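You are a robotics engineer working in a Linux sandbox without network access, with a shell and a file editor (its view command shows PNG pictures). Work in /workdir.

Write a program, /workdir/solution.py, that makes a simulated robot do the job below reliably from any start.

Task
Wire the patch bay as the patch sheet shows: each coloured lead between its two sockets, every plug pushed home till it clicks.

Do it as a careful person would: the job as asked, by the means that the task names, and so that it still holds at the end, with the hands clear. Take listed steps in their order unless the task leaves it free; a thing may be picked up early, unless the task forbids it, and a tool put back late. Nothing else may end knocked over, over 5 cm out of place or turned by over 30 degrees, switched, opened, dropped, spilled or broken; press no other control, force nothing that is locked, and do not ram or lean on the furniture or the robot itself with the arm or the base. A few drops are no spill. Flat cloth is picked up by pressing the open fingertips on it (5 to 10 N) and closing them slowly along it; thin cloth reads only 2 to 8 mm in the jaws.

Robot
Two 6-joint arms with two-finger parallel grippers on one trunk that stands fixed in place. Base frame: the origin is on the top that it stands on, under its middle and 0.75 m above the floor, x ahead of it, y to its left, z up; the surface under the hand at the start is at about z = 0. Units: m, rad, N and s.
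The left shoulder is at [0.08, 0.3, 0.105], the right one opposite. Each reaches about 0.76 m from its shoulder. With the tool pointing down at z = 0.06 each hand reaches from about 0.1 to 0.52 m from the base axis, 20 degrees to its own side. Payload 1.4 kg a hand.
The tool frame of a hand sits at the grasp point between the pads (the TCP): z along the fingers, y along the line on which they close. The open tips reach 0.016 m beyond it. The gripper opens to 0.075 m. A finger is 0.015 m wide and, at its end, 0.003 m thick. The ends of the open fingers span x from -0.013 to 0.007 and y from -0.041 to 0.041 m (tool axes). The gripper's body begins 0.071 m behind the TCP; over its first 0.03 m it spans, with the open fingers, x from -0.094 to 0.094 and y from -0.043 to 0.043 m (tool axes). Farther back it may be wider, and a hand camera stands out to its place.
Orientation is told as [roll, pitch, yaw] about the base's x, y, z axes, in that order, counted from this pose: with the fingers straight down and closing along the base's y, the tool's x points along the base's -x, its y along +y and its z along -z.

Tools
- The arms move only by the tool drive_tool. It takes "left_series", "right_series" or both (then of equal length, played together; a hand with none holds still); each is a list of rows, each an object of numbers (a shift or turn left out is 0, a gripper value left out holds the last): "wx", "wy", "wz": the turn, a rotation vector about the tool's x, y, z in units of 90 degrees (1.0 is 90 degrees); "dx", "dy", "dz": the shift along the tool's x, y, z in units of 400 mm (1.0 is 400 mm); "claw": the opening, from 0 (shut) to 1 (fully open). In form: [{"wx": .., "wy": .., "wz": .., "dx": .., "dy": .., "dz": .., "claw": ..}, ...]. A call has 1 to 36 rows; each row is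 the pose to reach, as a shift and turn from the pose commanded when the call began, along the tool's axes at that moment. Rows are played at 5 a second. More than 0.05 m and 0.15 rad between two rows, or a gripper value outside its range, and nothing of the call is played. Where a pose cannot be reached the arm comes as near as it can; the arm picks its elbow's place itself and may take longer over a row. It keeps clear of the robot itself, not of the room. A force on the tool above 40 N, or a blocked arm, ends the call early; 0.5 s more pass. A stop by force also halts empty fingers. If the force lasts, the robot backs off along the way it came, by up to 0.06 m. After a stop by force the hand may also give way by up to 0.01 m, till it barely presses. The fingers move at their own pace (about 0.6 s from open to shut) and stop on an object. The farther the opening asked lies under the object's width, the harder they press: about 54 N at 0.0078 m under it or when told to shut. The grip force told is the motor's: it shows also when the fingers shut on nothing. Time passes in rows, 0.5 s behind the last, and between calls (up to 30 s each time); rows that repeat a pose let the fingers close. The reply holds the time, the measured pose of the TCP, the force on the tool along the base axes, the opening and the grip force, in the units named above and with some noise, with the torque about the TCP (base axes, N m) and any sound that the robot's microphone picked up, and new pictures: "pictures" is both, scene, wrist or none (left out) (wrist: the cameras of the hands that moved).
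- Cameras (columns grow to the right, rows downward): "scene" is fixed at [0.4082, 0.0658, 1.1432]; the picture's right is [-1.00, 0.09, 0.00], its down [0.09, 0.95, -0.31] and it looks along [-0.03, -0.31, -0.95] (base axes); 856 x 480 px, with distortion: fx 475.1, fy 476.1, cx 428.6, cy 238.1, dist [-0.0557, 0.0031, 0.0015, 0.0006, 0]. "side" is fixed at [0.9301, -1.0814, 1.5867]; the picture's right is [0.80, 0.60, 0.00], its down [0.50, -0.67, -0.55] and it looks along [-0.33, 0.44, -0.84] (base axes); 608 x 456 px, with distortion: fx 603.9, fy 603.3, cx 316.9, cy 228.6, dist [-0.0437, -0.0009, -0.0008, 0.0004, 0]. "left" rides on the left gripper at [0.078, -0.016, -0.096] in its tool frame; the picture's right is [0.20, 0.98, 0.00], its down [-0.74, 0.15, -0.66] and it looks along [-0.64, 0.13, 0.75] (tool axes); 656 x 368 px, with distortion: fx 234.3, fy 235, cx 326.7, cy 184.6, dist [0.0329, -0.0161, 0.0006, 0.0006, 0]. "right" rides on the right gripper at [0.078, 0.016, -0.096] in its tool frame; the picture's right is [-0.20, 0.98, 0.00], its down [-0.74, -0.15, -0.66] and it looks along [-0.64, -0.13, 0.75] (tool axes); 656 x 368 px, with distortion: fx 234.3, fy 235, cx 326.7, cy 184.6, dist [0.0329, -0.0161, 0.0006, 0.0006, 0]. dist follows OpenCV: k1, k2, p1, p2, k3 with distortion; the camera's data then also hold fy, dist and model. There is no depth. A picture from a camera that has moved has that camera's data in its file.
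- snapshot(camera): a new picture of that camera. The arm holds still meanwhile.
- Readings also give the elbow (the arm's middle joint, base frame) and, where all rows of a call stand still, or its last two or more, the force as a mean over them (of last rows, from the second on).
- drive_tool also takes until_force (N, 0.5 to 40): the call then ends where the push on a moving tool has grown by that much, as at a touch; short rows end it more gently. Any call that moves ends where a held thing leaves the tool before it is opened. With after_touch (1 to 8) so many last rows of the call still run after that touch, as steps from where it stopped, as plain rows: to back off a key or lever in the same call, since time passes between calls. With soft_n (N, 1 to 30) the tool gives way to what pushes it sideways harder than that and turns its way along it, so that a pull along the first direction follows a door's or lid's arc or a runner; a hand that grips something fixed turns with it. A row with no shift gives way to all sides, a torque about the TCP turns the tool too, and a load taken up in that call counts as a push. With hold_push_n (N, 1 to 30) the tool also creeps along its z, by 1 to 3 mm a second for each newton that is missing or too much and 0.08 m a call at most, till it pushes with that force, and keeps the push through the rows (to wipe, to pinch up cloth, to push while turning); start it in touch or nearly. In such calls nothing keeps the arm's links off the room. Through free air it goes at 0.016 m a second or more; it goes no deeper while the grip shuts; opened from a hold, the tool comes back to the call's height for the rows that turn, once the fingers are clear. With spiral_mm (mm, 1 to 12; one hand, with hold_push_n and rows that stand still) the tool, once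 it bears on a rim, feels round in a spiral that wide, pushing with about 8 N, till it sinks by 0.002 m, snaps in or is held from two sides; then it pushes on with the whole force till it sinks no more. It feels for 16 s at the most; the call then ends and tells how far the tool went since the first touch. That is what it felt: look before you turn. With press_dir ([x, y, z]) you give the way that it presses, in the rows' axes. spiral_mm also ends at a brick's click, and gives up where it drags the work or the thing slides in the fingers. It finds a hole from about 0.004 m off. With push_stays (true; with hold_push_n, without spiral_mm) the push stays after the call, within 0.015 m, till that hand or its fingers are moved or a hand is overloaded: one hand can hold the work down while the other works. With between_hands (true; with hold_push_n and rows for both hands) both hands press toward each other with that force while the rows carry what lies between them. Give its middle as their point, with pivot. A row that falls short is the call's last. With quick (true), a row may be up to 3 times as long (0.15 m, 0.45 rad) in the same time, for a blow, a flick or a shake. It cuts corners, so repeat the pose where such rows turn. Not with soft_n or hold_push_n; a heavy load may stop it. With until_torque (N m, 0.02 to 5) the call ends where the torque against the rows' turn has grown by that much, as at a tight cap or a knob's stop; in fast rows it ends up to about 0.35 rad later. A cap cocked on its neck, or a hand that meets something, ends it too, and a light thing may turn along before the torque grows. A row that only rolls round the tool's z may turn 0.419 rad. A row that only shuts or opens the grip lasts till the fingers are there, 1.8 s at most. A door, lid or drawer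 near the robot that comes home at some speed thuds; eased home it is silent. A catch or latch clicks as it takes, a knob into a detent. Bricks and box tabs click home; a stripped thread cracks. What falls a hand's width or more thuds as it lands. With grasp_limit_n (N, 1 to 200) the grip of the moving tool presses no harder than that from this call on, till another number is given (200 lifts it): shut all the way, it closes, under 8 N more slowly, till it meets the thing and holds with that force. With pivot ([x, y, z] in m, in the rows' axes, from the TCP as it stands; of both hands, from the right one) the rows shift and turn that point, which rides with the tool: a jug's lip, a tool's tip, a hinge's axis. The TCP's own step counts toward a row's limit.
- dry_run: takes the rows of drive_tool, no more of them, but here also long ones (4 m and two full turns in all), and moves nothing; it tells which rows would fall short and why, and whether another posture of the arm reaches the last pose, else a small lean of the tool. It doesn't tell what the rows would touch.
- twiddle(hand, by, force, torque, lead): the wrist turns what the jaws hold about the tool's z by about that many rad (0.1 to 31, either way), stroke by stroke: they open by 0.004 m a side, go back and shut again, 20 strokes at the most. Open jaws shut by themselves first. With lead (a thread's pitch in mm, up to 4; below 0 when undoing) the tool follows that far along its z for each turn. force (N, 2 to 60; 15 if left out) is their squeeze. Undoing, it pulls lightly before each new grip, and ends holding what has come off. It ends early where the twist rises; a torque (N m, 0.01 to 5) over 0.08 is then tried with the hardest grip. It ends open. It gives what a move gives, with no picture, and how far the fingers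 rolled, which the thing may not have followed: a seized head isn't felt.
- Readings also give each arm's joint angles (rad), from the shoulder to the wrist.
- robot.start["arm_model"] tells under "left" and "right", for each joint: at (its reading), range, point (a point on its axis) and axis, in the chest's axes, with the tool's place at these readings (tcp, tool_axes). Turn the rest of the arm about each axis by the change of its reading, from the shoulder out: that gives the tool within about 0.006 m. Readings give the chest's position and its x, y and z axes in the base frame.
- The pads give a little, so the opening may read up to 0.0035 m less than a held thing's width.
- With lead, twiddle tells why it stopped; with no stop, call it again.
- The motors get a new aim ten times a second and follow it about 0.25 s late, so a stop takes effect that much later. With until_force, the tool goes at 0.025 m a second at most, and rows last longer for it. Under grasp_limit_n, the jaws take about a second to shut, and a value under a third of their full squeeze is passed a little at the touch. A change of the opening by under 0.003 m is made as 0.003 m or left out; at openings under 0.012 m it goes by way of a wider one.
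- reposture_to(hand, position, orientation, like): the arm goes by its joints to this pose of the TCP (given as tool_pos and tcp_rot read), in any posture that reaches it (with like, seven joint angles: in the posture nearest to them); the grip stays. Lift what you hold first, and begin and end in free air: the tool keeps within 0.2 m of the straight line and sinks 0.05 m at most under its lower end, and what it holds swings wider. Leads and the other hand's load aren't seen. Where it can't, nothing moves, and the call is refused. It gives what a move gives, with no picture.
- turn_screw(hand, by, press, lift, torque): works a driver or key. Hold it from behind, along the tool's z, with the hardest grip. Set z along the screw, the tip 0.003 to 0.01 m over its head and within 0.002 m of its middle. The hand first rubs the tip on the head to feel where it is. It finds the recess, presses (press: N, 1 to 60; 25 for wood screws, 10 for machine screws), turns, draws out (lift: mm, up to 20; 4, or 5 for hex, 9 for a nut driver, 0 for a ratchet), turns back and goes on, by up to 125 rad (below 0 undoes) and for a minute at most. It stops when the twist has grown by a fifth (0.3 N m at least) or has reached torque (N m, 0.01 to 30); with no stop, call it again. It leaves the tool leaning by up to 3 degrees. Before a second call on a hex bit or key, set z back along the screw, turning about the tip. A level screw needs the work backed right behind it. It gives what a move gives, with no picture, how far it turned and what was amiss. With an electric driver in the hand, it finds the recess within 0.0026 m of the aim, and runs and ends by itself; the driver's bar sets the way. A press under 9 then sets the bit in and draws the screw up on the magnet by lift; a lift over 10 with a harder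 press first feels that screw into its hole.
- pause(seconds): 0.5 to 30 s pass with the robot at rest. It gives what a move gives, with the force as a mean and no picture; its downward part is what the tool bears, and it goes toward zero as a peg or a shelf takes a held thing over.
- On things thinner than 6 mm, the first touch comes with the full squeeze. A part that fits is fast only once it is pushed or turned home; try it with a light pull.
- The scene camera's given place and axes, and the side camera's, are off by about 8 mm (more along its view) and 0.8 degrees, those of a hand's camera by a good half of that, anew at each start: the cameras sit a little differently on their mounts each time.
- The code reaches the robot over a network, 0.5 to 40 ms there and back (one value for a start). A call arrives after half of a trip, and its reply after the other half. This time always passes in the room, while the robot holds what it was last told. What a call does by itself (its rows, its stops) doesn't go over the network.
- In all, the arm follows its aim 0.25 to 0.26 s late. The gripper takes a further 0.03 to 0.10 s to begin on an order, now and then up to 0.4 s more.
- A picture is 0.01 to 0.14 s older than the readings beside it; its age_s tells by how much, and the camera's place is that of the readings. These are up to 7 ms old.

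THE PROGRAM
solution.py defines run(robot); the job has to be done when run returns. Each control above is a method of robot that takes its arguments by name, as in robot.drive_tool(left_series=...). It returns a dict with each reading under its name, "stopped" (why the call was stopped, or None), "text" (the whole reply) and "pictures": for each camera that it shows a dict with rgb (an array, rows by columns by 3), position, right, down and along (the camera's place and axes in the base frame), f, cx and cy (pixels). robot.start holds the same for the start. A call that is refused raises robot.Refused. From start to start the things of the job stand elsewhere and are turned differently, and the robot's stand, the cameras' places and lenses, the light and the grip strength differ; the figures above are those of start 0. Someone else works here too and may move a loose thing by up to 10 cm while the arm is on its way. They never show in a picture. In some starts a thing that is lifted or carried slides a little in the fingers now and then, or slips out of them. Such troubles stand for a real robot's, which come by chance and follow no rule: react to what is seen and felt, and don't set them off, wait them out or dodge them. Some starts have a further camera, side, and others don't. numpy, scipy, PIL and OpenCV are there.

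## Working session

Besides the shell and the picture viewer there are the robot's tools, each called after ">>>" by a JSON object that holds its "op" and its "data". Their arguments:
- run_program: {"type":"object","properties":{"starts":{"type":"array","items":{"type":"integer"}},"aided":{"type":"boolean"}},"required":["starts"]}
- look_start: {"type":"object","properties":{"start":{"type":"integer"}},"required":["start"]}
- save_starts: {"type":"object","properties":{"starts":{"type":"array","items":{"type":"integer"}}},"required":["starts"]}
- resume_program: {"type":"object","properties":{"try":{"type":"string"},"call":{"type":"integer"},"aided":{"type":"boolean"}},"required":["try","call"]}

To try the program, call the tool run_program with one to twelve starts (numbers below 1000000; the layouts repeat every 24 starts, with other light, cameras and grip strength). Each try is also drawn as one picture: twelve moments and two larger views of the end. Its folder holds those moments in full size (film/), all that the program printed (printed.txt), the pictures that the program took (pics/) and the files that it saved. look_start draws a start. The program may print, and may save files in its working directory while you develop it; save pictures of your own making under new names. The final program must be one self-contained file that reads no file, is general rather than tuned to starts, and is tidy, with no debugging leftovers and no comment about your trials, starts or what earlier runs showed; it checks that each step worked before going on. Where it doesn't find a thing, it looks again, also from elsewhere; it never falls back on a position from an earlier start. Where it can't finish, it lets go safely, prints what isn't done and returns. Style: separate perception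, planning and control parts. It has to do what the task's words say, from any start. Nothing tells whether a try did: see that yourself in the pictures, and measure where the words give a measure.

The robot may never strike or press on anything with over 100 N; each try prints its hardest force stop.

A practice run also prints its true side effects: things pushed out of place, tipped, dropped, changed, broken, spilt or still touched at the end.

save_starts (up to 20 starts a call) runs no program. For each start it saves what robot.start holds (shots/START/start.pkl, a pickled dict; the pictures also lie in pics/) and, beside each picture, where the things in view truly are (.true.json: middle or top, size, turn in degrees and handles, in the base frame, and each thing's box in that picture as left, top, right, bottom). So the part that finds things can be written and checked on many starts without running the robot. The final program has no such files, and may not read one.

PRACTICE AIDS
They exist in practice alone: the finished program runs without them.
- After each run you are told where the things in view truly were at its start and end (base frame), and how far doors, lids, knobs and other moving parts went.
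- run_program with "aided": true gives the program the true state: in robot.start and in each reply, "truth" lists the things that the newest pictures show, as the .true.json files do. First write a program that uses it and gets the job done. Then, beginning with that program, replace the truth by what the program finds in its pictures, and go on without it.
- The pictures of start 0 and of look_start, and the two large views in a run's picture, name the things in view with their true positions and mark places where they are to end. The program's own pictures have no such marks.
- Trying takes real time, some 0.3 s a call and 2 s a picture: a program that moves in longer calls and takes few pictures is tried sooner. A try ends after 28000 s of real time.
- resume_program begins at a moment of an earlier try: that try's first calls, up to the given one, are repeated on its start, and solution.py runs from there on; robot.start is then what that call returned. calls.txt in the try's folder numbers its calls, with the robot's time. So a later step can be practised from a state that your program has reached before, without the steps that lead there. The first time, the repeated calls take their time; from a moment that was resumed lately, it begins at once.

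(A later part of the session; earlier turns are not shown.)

```bash
cd /workdir && ls && wc -l src/* && cat src/90_job.py
```

```text
bay0.py
build.py
cal.pkl
cal1.py
cal2.py
cal3.pkl
cal3.py
cal4.py
cal5.py
cal6.py
cases.pkl
core.py
dev.py
dry2.pkl
ds.py
e1.py
e10.py
e11.py
e12.py
e13.py
e14.py
e15.py
e16.py
e16lib.py
e17.py
e18.py
e19.py
e2.py
e20.py
e21.py
e22.py
e23.py
e24.py
e25.py
e3.py
e4.py
e5.py
e6.py
e7.py
e8.py
e9.py
ev.py
geo0.py
kin0.py
lib0.py
lv.py
m1.py
m2.py
m3.py
m4.py
m5.py
m6.py
m7.py
m8.py
mont.py
out35.pkl
p40.py
p41.py
pics
pv.py
runs
sh.sh
sh2.py
shots
smoke.py
solution.py
src
src_034
src_036
src_039
start0
sub.py
t1.py
t10.py
t11.py
t12.py
t13.py
t14.py
t15.py
t16.py
t17.py
t18.py
t19.py
t2.py
t20.py
t21.py
t22.py
t23.py
t24.py
t25.py
t26.py
t27.py
t28.py
t29.py
t3.py
t30.py
t31.py
t32.py
t33.py
t34.py
t35.py
t36.py
t37.py
t38.py
t39.py
t4.py
t40.py
t41.py
t42.py
t43.py
t44.py
t45.py
t46.npy
t46.py
t47.py
t48.py
t49.py
t5.py
t6.py
t7.py
t8.py
t9.py
tl.py
tr.py
tt.sh
v
vr.py
vw.py
vz.py
zp.py
   168 src/10_geometry.py
   104 src/20_bay.py
   296 src/30_plugs.py
    35 src/32_clutter.py
    72 src/35_sheet.py
   140 src/50_arm.py
   121 src/55_room.py
   172 src/60_table.py
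    97 src/65_wiring.py
   118 src/70_hand.py
   154 src/75_scout.py
   170 src/80_picker.py
   228 src/85_fitter.py
   196 src/90_job.py
  2071 total
# =============================================================================
# The job
# =============================================================================

class Job:
    """Surveys the scene, plans the wiring and carries it out step by step."""

    MOST_SETBACKS = 3

    def __init__(self, robot):
        self.robot = robot
        self.hand = Hand(robot, "right")
        self.scout = Scout(robot, self.hand)
        self.setbacks, self.left_out = Counter(), set()

    def survey(self):
        hand, scout = self.hand, self.scout
        idle = Hand(self.robot, "left")
        idle.move(Pose(idle.pose.p + [-0.05, 0.11, 0.09], attitude(0, 10)))
        hand.move(Pose([max(hand.pose.p[0], 0.31), hand.pose.p[1], 0.14], attitude(0, 5)))
        bay = scout.calibrate(scout.find_bay())
        stand, self.wiring = scout.read_sheet(bay)
        self.room = Room(bay, stand, hand.arm)
        self.picker = Picker(hand, self.room, scout)
        self.fitter = Fitter(hand, self.room)

    def advance(self):
        """Try the next step. Tells whether there is any use in going on."""
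        step = next_step(self.wiring, self.fitter.filled, self.fitter.home, self.left_out)
        if step is None:
            return False
        verb, colour, sockets = step
        try:
            getattr(self, verb)(colour, *sockets)
        except (Trouble, self.robot.Refused) as trouble:
            print(f"Setback: {trouble}")
            self.let_go()
            self.setbacks[colour] += 1
            if self.setbacks[colour] >= self.MOST_SETBACKS:
                self.left_out.add(colour)
                return colour not in self.fitter.filled.values()
        return True

    def let_go(self):
        """Open the fingers and rise."""
        self.let_go_at = self.hand.pose.to_world(PAD)
        self.hand.move(claw=WIDE, rest=1, grasp_limit_n=200)
        if self.room.gaps(self.let_go_at) < 0.06 and BAY_HEIGHT < self.let_go_at[2]:
            self.fitter.back_off()
            self.fitter.leave()
        else:
            self.picker.let_go()

    def heading_at(self, place):
        return best_heading(self.room, place, [n for n in self.fitter.filled if norm((self.room.holes[n] - place)[:2]) > 0.01])

    def come_behind(self, place):
        heading = self.heading_at(place)
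        above = place * [1, 1, 0] - 0.036 * ahead(heading) + 0.22 * UP
        travel(self.hand, self.room, stance_near(self.room, PAD, above, heading, 40.0), claw=WIDE)
        return heading

    def bring(self, colour, near, far):
        """Take a lead from the table and set both its plugs into sockets."""
        tried, hints = Counter(), []
        for most_lean in (21, 25, 45):
            held, side = self.picker.take(colour, tried, hints)
            anchor, beside = (near, near + ROW + 1)[::side]
            held, anchored = self.set_in(colour, held, side, anchor, most_lean)
            if anchored:
                return self.finish(colour, held, far if side == 1 and upright_tilt(held) < 56 else beside)
            hints = [self.picker.lay_down(held, side)]
        raise Trouble(f"the {colour} lead would not stand on the bay")

    def set_in(self, colour, held, side, anchor, most_lean):
        """Seat the held plug with its partner standing by, and take that. After a failure the lead hangs again.

        Gives the plug that is then in the jaws, and whether it worked.
        """
        hand, fitter, hole = self.hand, self.fitter, self.room.holes[anchor]
        heading = self.heading_at(hole)
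        for tries in (3, 2):
            held, free = fitter.land(colour, held, anchor, heading, side, tries)
            stands = free and free.lean < most_lean and norm((free.at(GRIP_PLACE) - hole)[:2]) > 0.03
            if plug := stands and fitter.seat(colour, held, anchor, heading):
                fitter.back_off()
                if taken := self.take_free(colour, free, anchor, heading):
                    return taken, True
                held = self.unplug(colour, anchor, plug, heading)
            hand.move(*hoisting(hand, self.room, held), step=0.035, calm=True)
            if free and not stands:
                break
        return held, False

    def retrieve(self, colour, anchor):
        """Seat the free plug of a lead that has its other end in a socket, in the nearest socket of the other row."""
        holes = self.room.holes
        spot = holes[anchor] + STANDING_APART * unit((self.let_go_at - holes[anchor]) * [1, 1, 0])
        held = self.take_free(colour, Plug.through(spot, TIP, -UP), anchor, self.come_behind(spot))
        if held is None:
            raise Trouble(f"the free {colour} plug could not be taken")
        goals = [number for number in self.fitter.empty() if number // ROW != anchor // ROW]
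        self.finish(colour, held, min(goals, key=lambda number: norm(holes[number] - self.hand.pose.to_world(held.tip))))

    def shift(self, colour, start, goal):
        """Move a plug from one socket to another in its row."""
        hole = self.room.holes[start]
        held = self.unplug(colour, start, loose_in(hole), self.come_behind(hole))
        self.finish(colour, held, goal, way_round(self.room, start, goal, self.fitter.filled))

    def press(self, colour, number):
        """Push home a plug that sits in its socket."""
        fitter, hole = self.fitter, self.room.holes[number]
        pressed = fitter.press(colour, number, loose_in(hole), self.come_behind(hole))
        fitter.leave()
        if not pressed:
            raise Trouble(f"a {colour} plug would not go home")

    def take_free(self, colour, plug, anchor, heading):
        """Take and lift the plug that stands on the bay beside its seated partner. Gives it in the tool's frame, or None."""
        fitter, hole = self.fitter, self.room.holes[anchor]
        for again, claw in enumerate((0.54, 0.78)):
            held = fitter.take_upright(plug, heading, lambda view: fitter.find_standing(view, colour, plug.tip, 0.02, hole), claw, again)
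            if held is not None:
                fitter.draw_out(colour, held)
                return held
        return None

    def unplug(self, colour, number, plug, heading):
        """Take a plug out of its socket. Gives it in the tool's frame."""
        fitter, hole = self.fitter, self.room.holes[number]
        for again in range(2):
            held = fitter.take_upright(plug, heading, lambda view: seated_plug([view], colour, hole), WIDE, again)
            if held is not None:
                fitter.draw_out(colour, held)
                del fitter.filled[number]
                return held
        raise Trouble(f"the {colour} plug could not be taken out of its socket")

    def finish(self, colour, held, number, way=()):
        """Carry the held plug along the way to a socket, and press it home if it is to stay there."""
        fitter, way = self.fitter, [*way, self.room.holes[number] + 0.015 * UP]
        heading = self.heading_at(way[-1])
        self.hand.move(*(fitter.upright(held, place, self.heading_at(place)) for place in way), step=0.015, angle_step=0.1)
        plug = fitter.seat(colour, held, number, heading)
        if plug is None:
            raise Trouble(f"the {colour} plug would not go into its socket")
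        fitter.withdraw(number)
        if due_for_pressing(self.wiring, fitter.filled, number):
            fitter.press(colour, number, plug, heading)
        fitter.leave()

    def inspect(self):
        """Look over the bay from the robot's side, and note which plugs are plainly home and which are plainly not."""
        hand, fitter, views = self.hand, self.fitter, []
        for pose in lookouts(self.room):
            travel(hand, self.room, pose, claw=1)
            views.append(fitter.look(rest=0))
        for number, colour in fitter.filled.items():
            plug = max((seated_plug([view], colour, self.room.holes[number]) for view in views), key=lambda plug: plug.score)
            proud = plug.at(SHAFT)[2] - BAY_HEIGHT
            if plug.score > 0.8 and proud < 0.004:
                fitter.home.add(number)
            elif plug.score < 0.55 or plug.score > 0.8 and proud > 0.008:
                fitter.home.discard(number)

    def unfinished(self):
        """The colours whose plugs aren't both home in their sockets."""
        fitter = self.fitter
        return [colour for colour, sockets in self.wiring.items()
                if not all(fitter.filled.get(number) == colour and number in fitter.home for number in sockets)]

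    def work(self):
        """Wire the bay and look it over; go on once more where that shows something left to do."""
        for _ in range(2):
            while self.advance():
                pass
            self.inspect()
            if not self.unfinished():
                break


def run(robot):
    job = Job(robot)
    try:
        job.survey()
    except (Trouble, robot.Refused) as trouble:
        print(f"Not done: nothing is wired, because {trouble}.")
        return
    try:
        job.work()
    except (Trouble, robot.Refused) as trouble:
        print(f"Stopped: {trouble}.")
        job.hand.move(claw=WIDE, rest=1)
    left = job.unfinished()
    print(f"Not done: the leads that aren't home are {', '.join(left)}." if left else "Done: every plug is home in its socket.")
```

```bash
cd /workdir && cat src/85_fitter.py
```

```text
# =============================================================================
# Control: plugs and sockets
# =============================================================================

# Where a lead's free plug is from the held one: hanging (ahead, left), and standing upright (left).
HANGING_APART, STANDING_APART = np.array([0.004, 0.043]), 0.057
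PRESS_TILT = 15.0


class Fitter:
    """Sets held plugs into sockets, takes upright ones, and presses them home."""

    # Where to aim next after a miss: (ahead, left) of the hole as it is seen.
    PROBING = np.array([(0, 0), (2, 0), (-2, 0), (0, 1.8), (0, -1.8), (4, 0), (-4, 0), (2.5, 2.5), (-2.5, -2.5)]) / 1000

    def __init__(self, hand, room):
        self.hand, self.room = hand, room
        self.filled = {}
        self.home = set()

    def look(self, *goals, **options):
        """A picture whose pose is corrected by the empty sockets in it."""
        view = self.hand.look(*goals, **options)
        view.sockets, _ = fix_view(view, self.room.bay, self.empty())
        return view

    def empty(self):
        return [number for number in range(len(SOCKETS)) if number not in self.filled]

    def check_held(self, colour):
        if not holds_barrel(self.hand):
            raise Trouble(f"the {colour} plug slipped from the fingers")

    def upright(self, held, place, heading):
        return tool_at(held.tip, place, heading, upright_tilt(held))

    def land(self, colour, held, number, heading, side, tries):
        """Lower the lead till its free plug rests on the bay to that side, and the held one is just over the socket.

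        Where the free plug leans, it is set down anew. Gives the held plug as it sits now, and the free plug or None.
        """
        hand, bay, hole = self.hand, self.room.bay, self.room.holes[number]
        axes = ahead(heading + np.array([0, 90 * side]))
        spot = hole + STANDING_APART * axes[1]
        aim, hanging = spot, held.tip + HANGING_APART @ axes @ attitude(heading, upright_tilt(held))
        way = [carry_pose(self.room, hanging, spot * [1, 1, 0] + height * UP, heading, upright_tilt(held))
               for height in (CARRY_HEIGHT, 0.24, 0.16)]
        hand.move(way.pop(0), step=0.03, calm=True)
        for attempt in range(tries):
            self.check_held(colour)
            hand.move(*way, self.upright(held, aim - HANGING_APART @ axes + 0.035 * UP, heading), step=0.02, angle_step=0.08, calm=True)
            view = self.look(self.upright(held, hole + 0.02 * UP, heading), self.upright(held, hole + 0.012 * UP, heading), step=0.012)
            self.check_held(colour)
            held, free = held_plug([view], colour, held, 0.004), self.find_standing(view, colour, spot, 0.035, hole)
            if free is None or free.lean < 14 + 4 * attempt or attempt == tries - 1:
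                return held, free
            shift = 0.7 * (free.at(BOOT_END) - free.tip) * [1, 1, 0]
            tip = bay.to_own(free.tip + shift)[:2]
            aim = aim + shift - bay.R @ np.append(tip - np.clip(tip, 0.014 - BAY_HALF, BAY_HALF - 0.014), 0)
            way = []
            hand.move(self.upright(held, aim - HANGING_APART @ axes + 0.1 * UP, heading), step=0.02, calm=True)

    def find_standing(self, view, colour, spot, reach, shun):
        """The plug that rests on the bay or in a socket round the spot, other than that over shun."""
        plugs = []
        for reach, most_lean, enough in ((reach, 27, 1.0), (0.06, 65, 0.8)):
            plugs += [plug for plug in standing_plugs(view, colour, spot, reach, self.room.holes[self.empty()], most_lean)
                      if norm((plug.middle - shun)[:2]) > 0.018]
            if plugs and distinct(plugs)[0].score > enough:
                return distinct(plugs)[0]
        return None

    def seat(self, colour, held, number, heading):
        """Set the held plug into the socket, as far as its first catch, and let go. Gives it as it sits, or None."""
        hand, hole = self.hand, self.room.holes[number]
        for ahead_by, left_by in self.PROBING:
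            target = hole + ahead_by * ahead(heading) + left_by * ahead(heading + 90)
            held, height = self.align(colour, held, target, heading)
            top = hand.aim
            depth = self.push_in(held, height, heading)
            self.check_held(colour)
            if depth > 0.006:
                self.filled[number] = colour
                hand.move(hand.pose, step=0.02)
                return seated_plug([self.look(claw=NARROW)], colour, hole)
            hand.move(top.shifted(0.005 * UP), step=0.01)
        return None

    def push_in(self, held, height, heading):
        """Lower the held plug with a growing push, rocking it where it binds. Gives how deep it went."""
        hand = self.hand
        top, start, sunk = hand.aim, hand.pose.to_world(held.tip)[2], 0.003
        mouth = held.at(TIP - 0.005)
        for force, rocks in ((1.5, 0), (2.0, 0), (4.0, 0), (6.0, 0), (6.0, 4), (7.0, 7)):
            goal = top.shifted(-(sunk + 0.005) * UP)
            leans = np.radians(rocks) * np.array([[1, 0], [-1, 0], [0, 0.5], [0, -0.5], [0, 0]] if rocks else [[0, 0]])
            goals = [Pose.placing(mouth, goal.to_world(mouth), turn(lean @ [ahead(heading + 90), ahead(heading)]) @ goal.R) for lean in leans]
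            hand.move(*(hand.arm.braced(goal, held.tip, -force * UP) for goal in goals), step=0.007, angle_step=0.05, rest=1)
            sunk = start - hand.pose.to_world(held.tip)[2]
            depth = sunk - height - 0.0005 * force
            if depth > 0.0155 or force > 1.5 and depth < 0.003:
                break
        return depth

    def align(self, colour, held, target, heading):
        """Bring the held plug's tip just over the target. Gives the plug, and how high its tip is."""
        hand, views = self.hand, []
        goal = self.upright(held, target + 0.008 * UP, heading)
        for attempt in range(7):
            views.append(self.look(goal, step=0.008))
            self.check_held(colour)
            held = held_plug(views[-3:], colour, held, 0.003 if attempt else 0.004)
            plug = held.moved(views[-1].tool)
            error = target + 0.004 * UP - plug.tip
            if norm(error[:2]) < 0.0008 + 0.0002 * attempt and abs(error[2]) < 0.005 and plug.lean < 2.5 + attempt:
                break
            righting = np.cross(plug.axis, -UP) * (plug.lean > 1.5)
            goal = Pose.placing(held.tip, hand.aim.to_world(held.tip) + error, turn(righting) @ hand.aim.R)
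        return held, plug.tip[2] - target[2]

    def take_upright(self, plug, heading, find, claw, again):
        """Take a plug that stands about as given; find(view) tells how it does. Gives it in the tool's frame, or None.

        When it is tried again, the camera looks from higher up and the fingers go in farther.
        """
        hand = self.hand
        for _ in range(3):
            view = self.look(self.behind(grasp_pose(plug, heading), 0.032 + 0.01 * again, 15 * again), step=0.02, claw=claw)
            before, plug = plug, find(view)
            if plug is None:
                return None
            if norm(plug.at(-0.017) - before.at(-0.017)) < 0.012:
                break
        goal = grasp_pose(plug, heading).shifted(hand.pose.p - view.tool.p + 0.004 * again * ahead(heading))
        hand.move(goal, step=0.012, rest=1)
        if norm(goal.p - hand.pose.p) > 0.004:
            hand.move(hand.aim.shifted(goal.p - hand.pose.p), step=0.01, rest=1)
        guess = plug.moved(hand.pose.shifted(view.tool.p - view.reckoned.p).inverse())
        hand.move(claw=0, rest=2)
        if holds_barrel(hand):
            return Plug(guess.middle * [1, 0, 1], guess.axis * [1, 0, 1])
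        hand.move(claw=claw, rest=1)
        self.back_off()
        return None

    def behind(self, pose, distance, nod=0):
        """The pose drawn back and a little up, with the camera raised by nod degrees, or more where it is too near the robot."""
        heading, _ = stance_of(pose)
        place = pose.to_world(PAD) - distance * ahead(heading) + 0.008 * UP
        poses = Pose.placing(PAD, place, turn(np.radians(np.arange(nod, 45, 3))[:, None] * ahead(heading + 90)) @ pose.R)
        gaps = np.minimum(self.room.clearance(poses), 0.004)
        return poses[int(gaps.argmax())]

    def back_off(self):
        self.hand.move(self.behind(self.hand.aim, 0.028), step=0.02)

    def withdraw(self, number):
        """Get clear of the plug in a socket, and rise behind it.

        The front corner of a finger may have passed through a loop of cable, so it is first lowered and drawn back.
        """
        hand = self.hand
        heading, tilt = stance_of(hand.aim)
        stations = ((np.interp(tilt, [15, 50], [-0.03, 0.004]), 0.178, min(tilt, 26)), (0.03, 0.178, 26), (0.03, 0.27, 33))
        hand.move(*(stance_near(self.room, CORNER, self.room.holes[number] * [1, 1, 0] - back * ahead(heading) + height * UP, heading, slant)
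                    for back, height, slant in stations), step=0.025)

    def draw_out(self, colour, held):
        """Lift the held plug till its tip is clear of the bay's top."""
        hand, start = self.hand, self.hand.pose
        goal = start.shifted((BAY_HEIGHT + 0.014 - start.to_world(held.tip)[2]) * UP)
        for force in (0.0, 6.0, 12.0):
            hand.move(hand.arm.braced(goal, held.tip, force * UP), step=0.012)
            self.check_held(colour)
            if hand.pose.to_world(held.tip)[2] > BAY_HEIGHT + 0.003:
                return
        raise Trouble(f"the {colour} plug would not come out")

    def press(self, colour, number, plug, heading):
        """Push the plug in a socket home, coming from above and going back there. Tells whether it clicked."""
        hand, hole = self.hand, self.room.holes[number]
        hand.move(tool_at(FINGERTIP, hole * [1, 1, 0] + 0.14 * UP, heading, PRESS_TILT), step=0.025, claw=AJAR)
        for _ in range(2):
            if number not in self.home and self.take_boot(colour, hole, plug, heading):
                self.bear_down(number)
        self.withdraw(number)
        return number in self.home

    def bear_down(self, number):
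        """Push on the shoulder of the plug whose boot is in the fingers, harder and harder till it clicks."""
        hand = self.hand
        top, hand.heard = hand.pose, ""
        for force in (6, 14, 19, 24):
            sunk = top.p[2] - hand.pose.p[2]
            hand.move(hand.arm.braced(top.shifted(-(sunk + 0.004) * UP), FINGERTIP, -force * UP), step=0.012, rest=1)
            if "snap" in hand.heard:
                self.home.add(number)
                break
        hand.move(hand.pose, step=0.02)
        hand.move(claw=NARROW, rest=1, grasp_limit_n=200)

    def take_boot(self, colour, hole, plug, heading):
        """Close the fingertips lightly on the boot of a plug in a socket, and stand it straight."""
        hand = self.hand
        view = self.look(tool_at(FINGERTIP, plug.at(BOOT), heading, PRESS_TILT), step=0.015, claw=NARROW)
        for _ in range(3):
            seen = seated_plug([view], colour, hole)
            plug = seen if seen.score > 0.6 else plug
            for _ in range(2):
                error = plug.at(BOOT) - view.tool.to_world(FINGERTIP)
                if norm(error) > 0.0016 and norm(hand.aim.p - hand.pose.p) < 0.018:
                    view = self.look(hand.aim.shifted(error))
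            hand.move(claw=0, rest=2, grasp_limit_n=6)
            if 0.0055 < hand.width < 0.0108:
                if plug.lean > 2.5:
                    hand.move(hand.aim.shifted((hole - plug.at(BOOT)) * [1, 1, 0]), rest=1)
                return True
            plug = Plug(plug.middle + (0.005 if hand.width > 0.008 else -0.005) * UP, plug.axis)
            view = self.look(claw=NARROW, grasp_limit_n=200)
        return False

    def leave(self):
        """Rise till the fingertips are above the loops."""
        heading, _ = stance_of(self.hand.aim)
        place = self.hand.aim.to_world(PAD) * [1, 1, 0] - 0.01 * ahead(heading) + 0.23 * UP
        self.hand.move(stance_near(self.room, PAD, place, heading, 30.0), step=0.03)
```

```bash
cd /workdir && cat src/10_geometry.py src/50_arm.py src/55_room.py
```

```text
"""Wire the patch bay as the patch sheet shows.

Parts: geometry, perception (bay, sheet, plugs), arm model, planning, control, the job.
Units are metres and radians unless a name says otherwise.
"""
import re
from collections import Counter, namedtuple
from itertools import product

import cv2
import numpy as np
from scipy.optimize import least_squares
from scipy.spatial.transform import Rotation

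# =============================================================================
# Geometry
# =============================================================================

UP = np.array([0.0, 0.0, 1.0])
FINGERS_DOWN = np.diag([-1.0, 1.0, -1.0])


def norm(v):
    return np.linalg.norm(v, axis=-1)


def unit(v):
    v = np.asarray(v, float)
    return v / np.maximum(norm(v), 1e-9)[..., None]


def ramp(x, low, high):
    """0 at low, 1 at high, linear in between."""
    return np.clip((x - low) / (high - low), 0.0, 1.0)


def turn(rotvec):
    rotvec = np.asarray(rotvec, float)
    return Rotation.from_rotvec(rotvec.reshape(-1, 3)).as_matrix().reshape(rotvec.shape + (3,))


def rotvec_of(R):
    return Rotation.from_matrix(R.reshape(-1, 3, 3)).as_rotvec().reshape(R.shape[:-1])


def attitude(heading_deg, tilt_deg=0.0, roll_deg=0.0):
    """Tool axes; a positive tilt lowers the camera and swings the fingers away from it."""
    heading, tilt, roll = (np.radians(angle)[..., None] for angle in (heading_deg, tilt_deg, roll_deg))
    return turn(heading * UP) @ turn(tilt * [0, -1, 0]) @ turn(roll * [1, 0, 0]) @ FINGERS_DOWN


class Pose:
    """A place and three axes (the columns of R), or a stack of them."""

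    def __init__(self, p, R=None):
        self.p = np.asarray(p, float)
        self.R = np.eye(3) if R is None else np.asarray(R, float)

    @staticmethod
    def stack(poses):
        return Pose([pose.p for pose in poses], [pose.R for pose in poses])

    @staticmethod
    def placing(own_point, at, R):
        """The pose with axes R that brings its own point to the place at."""
        p = at - R @ own_point
        return Pose(p, np.broadcast_to(R, p.shape + (3,)))

    def __getitem__(self, index):
        return Pose(self.p[index], self.R[index])

    def __matmul__(self, other):
        return Pose(self.p + (self.R @ other.p[..., None])[..., 0], self.R @ other.R)

    def inverse(self):
        back = np.swapaxes(self.R, -1, -2)
        return Pose(-(back @ self.p[..., None])[..., 0], back)

    def to_world(self, points):
        origin = self.p[..., None, :] if self.p.ndim > 1 else self.p
        return np.asarray(points, float) @ np.swapaxes(self.R, -1, -2) + origin

    def to_own(self, points):
        return (np.asarray(points, float) - self.p) @ self.R

    def shifted(self, step):
        return Pose(self.p + step, self.R)

    def nudged(self, step):
        """Shifted by step[:3] and turned by step[3:], both along the outer axes."""
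        return Pose(self.p + step[:3], turn(step[3:]) @ self.R)

    def gap_to(self, other):
        """Distance and angle to another pose."""
        return norm(other.p - self.p), norm(rotvec_of(np.swapaxes(self.R, -1, -2) @ other.R))


class View:
    """A picture with its lens and the pose of its camera."""

    def __init__(self, picture):
        self.rgb = np.asarray(picture["rgb"])
        u, _, vt = np.linalg.svd(np.column_stack([picture[k] for k in ("right", "down", "along")]))
        self.pose = Pose(picture["position"], u @ vt)
        self.focal = np.array([picture["f"], picture.get("fy", picture["f"])], float)
        self.middle = np.array([picture["cx"], picture["cy"]], float)
        self.dist = np.asarray(picture.get("dist", np.zeros(5)), float)
        self.open = np.ones(self.rgb.shape[:2], np.float32)
        self.logs = np.log(self.rgb.astype(np.float32) + 6)
        self.grey = np.log(self.rgb.mean(axis=2, dtype=np.float32) + 12)
        self.channels = {}

    def project(self, points, pose=None):
        """Pixels of the points; far outside the picture for points that the lens can't see."""
        own = (pose or self.pose).to_own(points)
        depth = np.maximum(own[..., 2], 1e-4)
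        x, y = own[..., 0] / depth, own[..., 1] / depth
        r2 = np.minimum(x * x + y * y, 3.5)
        k1, k2, p1, p2, k3 = self.dist
        gain = 1 + r2 * (k1 + r2 * (k2 + r2 * k3))
        bent = np.stack([x * gain + 2 * p1 * np.clip(x * y, -2, 2) + p2 * (r2 + 2 * np.minimum(x * x, r2)),
                         y * gain + 2 * p2 * np.clip(x * y, -2, 2) + p1 * (r2 + 2 * np.minimum(y * y, r2))], -1)
        return np.clip(bent * self.focal + self.middle, -2e4, 2e4)

    def rays(self, pixels):
        lens = np.array([[self.focal[0], 0, self.middle[0]], [0, self.focal[1], self.middle[1]], [0, 0, 1]])
        flat = cv2.undistortPoints(np.asarray(pixels, float).reshape(-1, 1, 2), lens, self.dist).reshape(-1, 2)
        return unit(np.column_stack([flat, np.ones(len(flat))]) @ self.pose.R.T)

    def sample(self, image, points):
        """Values of an image of this view where the points are seen."""
        return sample_image(image, self.project(points))

    def blank_out(self, corners):
        """Mark what a convex thing with these corners hides."""
        shares = np.linspace(0, 1, 12)[:, None, None, None]
        edges = (shares * corners[:, None] + (1 - shares) * corners).reshape(-1, 3)
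        own = self.pose.to_own(edges)
        edges = edges[norm(own[:, :2]) < 1.85 * own[:, 2]]
        if len(edges) > 2:
            cv2.fillConvexPoly(self.open, cv2.convexHull(self.project(edges).astype(np.int32)), 0.0)


def sample_image(image, pixels):
    """Interpolated values at the pixels; 0 outside the image."""
    flat = pixels.reshape(-1, 2).astype(np.float32)
    padded = np.vstack([flat, np.zeros((-len(flat) % 512, 2), np.float32)]).reshape(-1, 512, 2)
    values = cv2.remap(image, padded, None, cv2.INTER_LINEAR, borderMode=cv2.BORDER_CONSTANT)
    return values.reshape((-1,) + image.shape[2:])[:len(flat)].reshape(pixels.shape[:-1] + image.shape[2:])


def plane_grid(half_x, half_y, cell):
    """Points of a grid in the plane z = 0: rows along x, columns along y."""
    nx, ny = round(half_x / cell), round(half_y / cell)
    x, y = np.meshgrid(np.arange(-nx, nx + 1) * cell, np.arange(-ny, ny + 1) * cell, indexing="ij")
    return np.stack([x, y, np.zeros_like(x)], -1)


def peak_of(scores):
    """Height of the highest peak, and its offset in cells from the middle of the scores."""
    i, j = np.unravel_index(np.argmax(scores), scores.shape)
    place = np.array([i, j], float)
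    if 0 < i < scores.shape[0] - 1 and 0 < j < scores.shape[1] - 1:
        for axis, (before, at, after) in enumerate((scores[i - 1:i + 2, j], scores[i, j - 1:j + 2])):
            place[axis] += 0.5 * (before - after) / min(before + after - 2 * at, -1e-9)
    return float(scores[i, j]), place - (np.array(scores.shape) - 1) / 2


# =============================================================================
# Arm model: kinematics, and what the joint readings are off by
# =============================================================================

JOINTS = [0, 1, 3, 4, 5, 6]


class Arm:
    """Kinematics of one arm, with joint offsets, sag and the hand camera's mounting error."""

    LINK_MASSES = (1.0, 1.0, 0.5, 0.9)
    SAG_PER_NM = np.radians([0.0, 0.14, 0.11, 0.4, 0.5, 0.0])
    SLACK = np.radians([0.0, -0.85, 0.15, 0.0, 0.0, 0.0])
    GIVE_PER_NM = 1 / np.array([80.0, 80.0, 80.0, 9.3, 9.5, 10.0])

    def __init__(self, start, side):
        model = start["arm_model"][side]
        chest = Pose(start["chest position"], np.transpose(start["chest axes"]))
        self.rest = np.array(model["at"])[JOINTS]
        self.low, self.high = np.array(model["range"])[JOINTS].T
        self.points = chest.to_world(np.array(model["point"])[JOINTS])
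        self.axes = unit(np.array(model["axis"])[JOINTS]) @ chest.R.T
        u, _, vt = np.linalg.svd(np.transpose(model["tool_axes"]))
        self.tool = chest @ Pose(model["tcp"], u @ vt)
        self.ahead, _ = self.inverse(Pose(self.points[0] * [1, 1, 0] + [0.27, 0.0, 0.12], FINGERS_DOWN))
        self.adjust(np.zeros(15))

    def adjust(self, errors):
        """Take the joints' offsets, the camera's mounting error, and the error of the tool's place right ahead."""
        self.offsets, self.mount = self.SLACK + errors[:6], errors[6:12]
        bent = self.ahead + self.offsets + self.sag(self.ahead)
        self.shift = errors[12:15] + self.forward(self.ahead).p - self.forward(bent).p

    def chain(self, q):
        """Tool pose, joint points and joint axes at the angles q (which may be stacked)."""
        link = Pose(np.zeros(q.shape[:-1] + (3,)), np.broadcast_to(np.eye(3), q.shape[:-1] + (3, 3)))
        turns = turn(self.axes * (q - self.rest)[..., None])
        points, axes = [], []
        for i, point in enumerate(self.points):
            points.append(link.p + link.R @ point)
            axes.append(link.R @ self.axes[i])
            link = link @ Pose(point - turns[..., i, :, :] @ point, turns[..., i, :, :])
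        return link @ self.tool, np.stack(points, -2), np.stack(axes, -2)

    def forward(self, q):
        return self.chain(q)[0]

    def inverse(self, goal, margin=0.0):
        """Joint angles nearest to the goal pose(s) within the joints' ranges, and by how much they miss."""
        away = goal.p - self.points[0]
        q = np.zeros(goal.p.shape[:-1] + (6,)) + [0.0, 0.5, 1.3, 1.1, np.pi / 2, 0.0]
        q[..., 0] = np.arctan2(away[..., 1], away[..., 0]) * self.axes[0, 2]
        low, high = self.low + margin, self.high - margin
        for _ in range(25):
            tool, points, axes = self.chain(q)
            miss = np.concatenate([goal.p - tool.p, 0.1 * rotvec_of(goal.R @ np.swapaxes(tool.R, -1, -2))], -1)
            effect = np.concatenate([np.cross(axes, tool.p[..., None, :] - points), 0.1 * axes], -1)
            pull = (effect @ miss[..., None])[..., 0]
            effect = effect * ~(((q <= low) & (pull < 0)) | ((q >= high) & (pull > 0)))[..., None]
            step = np.linalg.solve(effect @ np.swapaxes(effect, -1, -2) + 1e-4 * np.eye(6), effect @ miss[..., None])[..., 0]
            q = np.clip(q + step / np.maximum(1, 2.5 * np.abs(step).max(axis=-1, keepdims=True)), low, high)
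            if np.abs(step).max() < 1e-4:
                break
        return q, norm(miss)

    def sag(self, q):
        """How far the weight of the links bends each joint."""
        tool, points, axes = self.chain(q)
        joint = np.moveaxis(points, -2, 0)
        centres = ((joint[1] + joint[2]) / 2, (joint[2] + joint[3]) / 2, joint[4], joint[5] + 0.03 * tool.R[..., 2])
        torque = 0.0
        for centre, mass, carriers in zip(centres, self.LINK_MASSES, (2, 3, 4, 6)):
            moment = np.cross(centre[..., None, :] - points, -9.8 * mass * UP)
            torque = torque + np.sum(axes * moment, axis=-1) * (np.arange(6) < carriers)
        return torque * self.SAG_PER_NM

    def correction(self, q):
        """The motion that takes the hand from where it is read to where it truly is."""
        return self.forward(q + self.offsets + self.sag(q)).shifted(self.shift) @ self.forward(q).inverse()

    def true_camera(self, q, told):
        return self.correction(q) @ told @ Pose(self.mount[:3], turn(self.mount[3:]))

    def reading_for(self, goal):
        """The pose(s) to command for the true goal, or for the nearest that the joints allow."""
        q, _ = self.inverse(goal.shifted(-self.shift))
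        q = q - self.offsets - self.sag(q)
        cramped = ((q < self.low + 0.02) | (q > self.high - 0.02)).any(axis=-1)
        if cramped.any():
            q = np.where(cramped[..., None], self.inverse(self.forward(q), 0.02)[0], q)
        return self.forward(q)

    def braced(self, goal, point, force):
        """What to aim at so that the soft joints hold the goal while a point of the tool exerts the force."""
        q, _ = self.inverse(goal)
        tool, points, axes = self.chain(q)
        torque = np.sum(axes * np.cross(tool.to_world(point) - points, force), axis=-1)
        return self.forward(q + torque * self.GIVE_PER_NM)

    def posture(self, goal, margin):
        """The joints' places at the true goal(s), and whether these can be had with that much room to the joints' limits."""
        bent, miss = self.inverse(goal.shifted(-self.shift), -0.1)
        q = bent - self.offsets - self.sag(bent)
        return self.chain(bent)[1], (miss < 5e-4) & ((q > self.low + margin) & (q < self.high - margin)).all(axis=-1)


class Calibration:
    """Fits the arm's errors and the bay's pose to all sightings of the sockets so far."""

    SPREAD = np.concatenate([np.radians([0.6, 0.4, 0.4, 2.4, 2.0, 2.2]), [0.003, 0.003, 0.007], [0.008] * 3,
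                             [0.002] * 3, [0.03, 0.03, 0.05]])

    def __init__(self, arm, bay):
        self.arm, self.first_guess, self.bay = arm, bay, bay
        self.values = np.zeros(len(self.SPREAD))
        self.sightings = []

    def add(self, view, numbers, pixels):
        self.lens = view
        self.sightings.append((view.angles, view.told, numbers, pixels))

    def fit(self):
        """Gives the typical error, in pixels, of each sighting."""
        angles, told, numbers, pixels = zip(*self.sightings)
        angles, told = np.array(angles), Pose.stack(told)
        which = np.repeat(np.arange(len(numbers)), [len(part) for part in numbers])
        sockets, pixels = SOCKETS[np.concatenate(numbers)], np.concatenate(pixels)

        def errors(values):
            x = values * self.SPREAD
            self.arm.adjust(x[:15])
            self.bay = self.first_guess.nudged(np.array([x[15], x[16], 0, 0, 0, x[17]]))
            seen = self.arm.true_camera(angles, told).inverse()[which].to_world(self.bay.to_world(sockets)[:, None])
            return self.lens.project(seen[:, 0], Pose(np.zeros(3))) - pixels
        self.values = least_squares(lambda x: np.append(errors(x) / 1.2, x), self.values,
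                                    loss="soft_l1", f_scale=2.0, max_nfev=12).x
        left = norm(errors(self.values))
        return np.array([np.median(left[which == i]) for i in range(len(numbers))])


# =============================================================================
# Planning: what the hand has to keep clear of
# =============================================================================

PAD = np.array([-0.004, 0.0, 0.012])
FINGERTIP = np.array([-0.003, 0.0, 0.016])
CORNER = np.array([-0.094, 0.0, -0.071])
ARCH_TOP = 0.22
# Shares of the way from the shoulder to the elbow, and the room that the upper arm needs round them.
UPPER_ARM = np.array([(0.2, 0.052), (0.3, 0.048), (0.4, 0.044), (0.55, 0.044), (0.7, 0.044), (0.85, 0.044), (1.0, 0.048)])


def ahead(heading_deg):
    angle = np.radians(heading_deg)
    return np.stack([np.cos(angle), np.sin(angle), np.zeros_like(angle)], -1)


def heading_of(vector):
    return np.degrees(np.arctan2(vector[..., 1], vector[..., 0]))


def stance_of(pose):
    """Heading and tilt of the tool, in degrees."""
    heading = heading_of(np.cross(pose.R[:, 1], UP))
    return heading, np.degrees(np.arctan2(pose.R[:, 2] @ ahead(heading), -pose.R[2, 2]))


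def tool_at(point, place, heading, tilt):
    """The tool pose(s) with that heading and tilt that bring a point of the tool to the place."""
    return Pose.placing(point, place, attitude(heading, tilt))


def hand_spheres(width):
    """Centres and radii of spheres along the edges of the fingers, the palm and the camera, in the tool's frame."""
    spheres = [(x, side * (width / 2 + 0.003 + 0.022 * part), 0.016 - 0.087 * part, 0.0)
               for part in np.linspace(0, 1, 6) for side in (-1, 1)
               for x in np.linspace(0.007, -0.013 - 0.082 * part, 2 + round(2 * part))]
    spheres += [(x, y, z, 0.0) for x in (-0.095, -0.05, 0.0) for y in (-0.043, 0.0, 0.043) for z in (-0.071, -0.101)]
    spheres += [(0.085, 0.016, -0.105, 0.028), (0.04, 0.008, -0.115, 0.025), (0.0, 0.0, -0.13, 0.04), (0.0, 0.0, -0.19, 0.04)]
    spheres = np.array(spheres)
    return spheres[:, :3], spheres[:, 3]


def blank_out_hand(view, width):
    """Mark the fingers and the palm in a view of the hand's own camera."""
    points, radii = hand_spheres(width)
    finger = (radii == 0) & (points[:, 2] > -0.075)
    for part in (finger & (points[:, 1] > 0), finger & (points[:, 1] < 0), (radii == 0) & (points[:, 2] < -0.07)):
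        view.blank_out(view.tool.to_world(np.vstack([points[part], points[part] * [1, 0, 1] + np.sign(points[part] * [0, 1, 0]) * (width / 2 - 0.002)])))


def box_gaps(beyond):
    """How far points are from a box, given by how much they lie beyond each of its faces."""
    return norm(np.maximum(beyond, 0)) + np.minimum(beyond.max(axis=-1), 0)


class Room:
    """The bay, the sheet's stand and the robot's own trunk and shoulder, and the arm that moves among them."""

    def __init__(self, bay, stand, arm):
        self.bay, self.stand, self.arm = bay, stand, arm
        self.shoulder = arm.points[0]
        self.holes = bay.to_world(SOCKETS)

    def stand_gaps(self, points):
        x, y, z = np.moveaxis(self.stand.to_own(points), -1, 0)
        return box_gaps(np.stack([x * np.cos(CARD_LEAN) + z * np.sin(CARD_LEAN), -x - STAND_DEPTH,
                                  abs(y) - CARD_HALF_WIDTH, z - CARD_LENGTH * np.cos(CARD_LEAN)], -1))

    def gaps(self, points, headroom=0.0):
        """How far points are from the nearest of these things; headroom makes the bay that much taller."""
        own = self.bay.to_own(points)
        bay = box_gaps(np.concatenate([abs(own[..., :2]) - BAY_HALF, own[..., 2:] - headroom], -1))
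        shoulder = np.maximum(norm(points[..., :2] - self.shoulder[:2]) - 0.06, points[..., 2] - 0.135)
        return np.minimum.reduce([bay, self.stand_gaps(points), shoulder, norm(points[..., :2]) - 0.088])

    def clearance(self, poses, width=0.03, headroom=0.0):
        """How far the hand is from the nearest of these things at the pose(s)."""
        centres, radii = hand_spheres(width)
        return (self.gaps(poses.to_world(centres), headroom) - radii).min(axis=-1)

    def burden(self, poses, gap, margin):
        """By how many centimetres the upper arm is too near the sheet at the poses.

        It is infinite where the hand isn't clear by the gap, or a joint is within the margin of its limit.
        """
        burden = np.full(poses.p.shape[:-1], np.inf)
        clear = self.clearance(poses) > gap
        if clear.any():
            joints, reached = self.arm.posture(poses[clear], margin)
            axis = joints[:, 1, None] + UPPER_ARM[:, :1] * (joints[:, 2] - joints[:, 1])[:, None]
            burden[clear] = np.where(reached, 100 * (UPPER_ARM[:, 1] - self.stand_gaps(axis)).max(axis=-1, initial=0), np.inf)
        return burden

    def choose(self, paths, costs, gap, margin):
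        """The number of the path, or single pose, whose cost and worst burden add up to the least. None if none will do."""
        order, best, least = np.argsort(costs, kind="stable"), None, np.inf
        for start in range(0, len(order), 60):
            batch = order[start:start + 60]
            if costs[batch[0]] >= least:
                break
            totals = costs[batch] + self.burden(paths[batch], gap, margin).reshape(len(batch), -1).max(axis=1)
            if totals.min() < least:
                best, least = batch[totals.argmin()], totals.min()
        return best

    def best_of(self, poses, costs, gap, margin=0.03):
        """The pose that is chosen so, or else the cheapest."""
        best = self.choose(poses, costs, gap, margin)
        return poses[costs.argmin() if best is None else best]

    def blank_out(self, view):
        """Mark the bay and the sheet in a view as no place for a lead that lies on the table."""
        box = grid_of([-1, 1], [-1, 1], [-1, 0]) * np.append(BAY_HALF - 0.002, BAY_HEIGHT)
        card = grid_of([0.005, CARD_LENGTH], [-CARD_HALF_WIDTH, CARD_HALF_WIDTH], [0])
        foot = grid_of([-1, 1], [-1, 1], [-1]) * np.append(BAY_HALF + [0.0, BAY_FOOT], BAY_HEIGHT - 0.002)
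        view.blank_out(self.bay.to_world(box))
        view.blank_out(self.bay.to_world(foot))
        view.blank_out((self.stand @ CARD_FACE).to_world(card))
```

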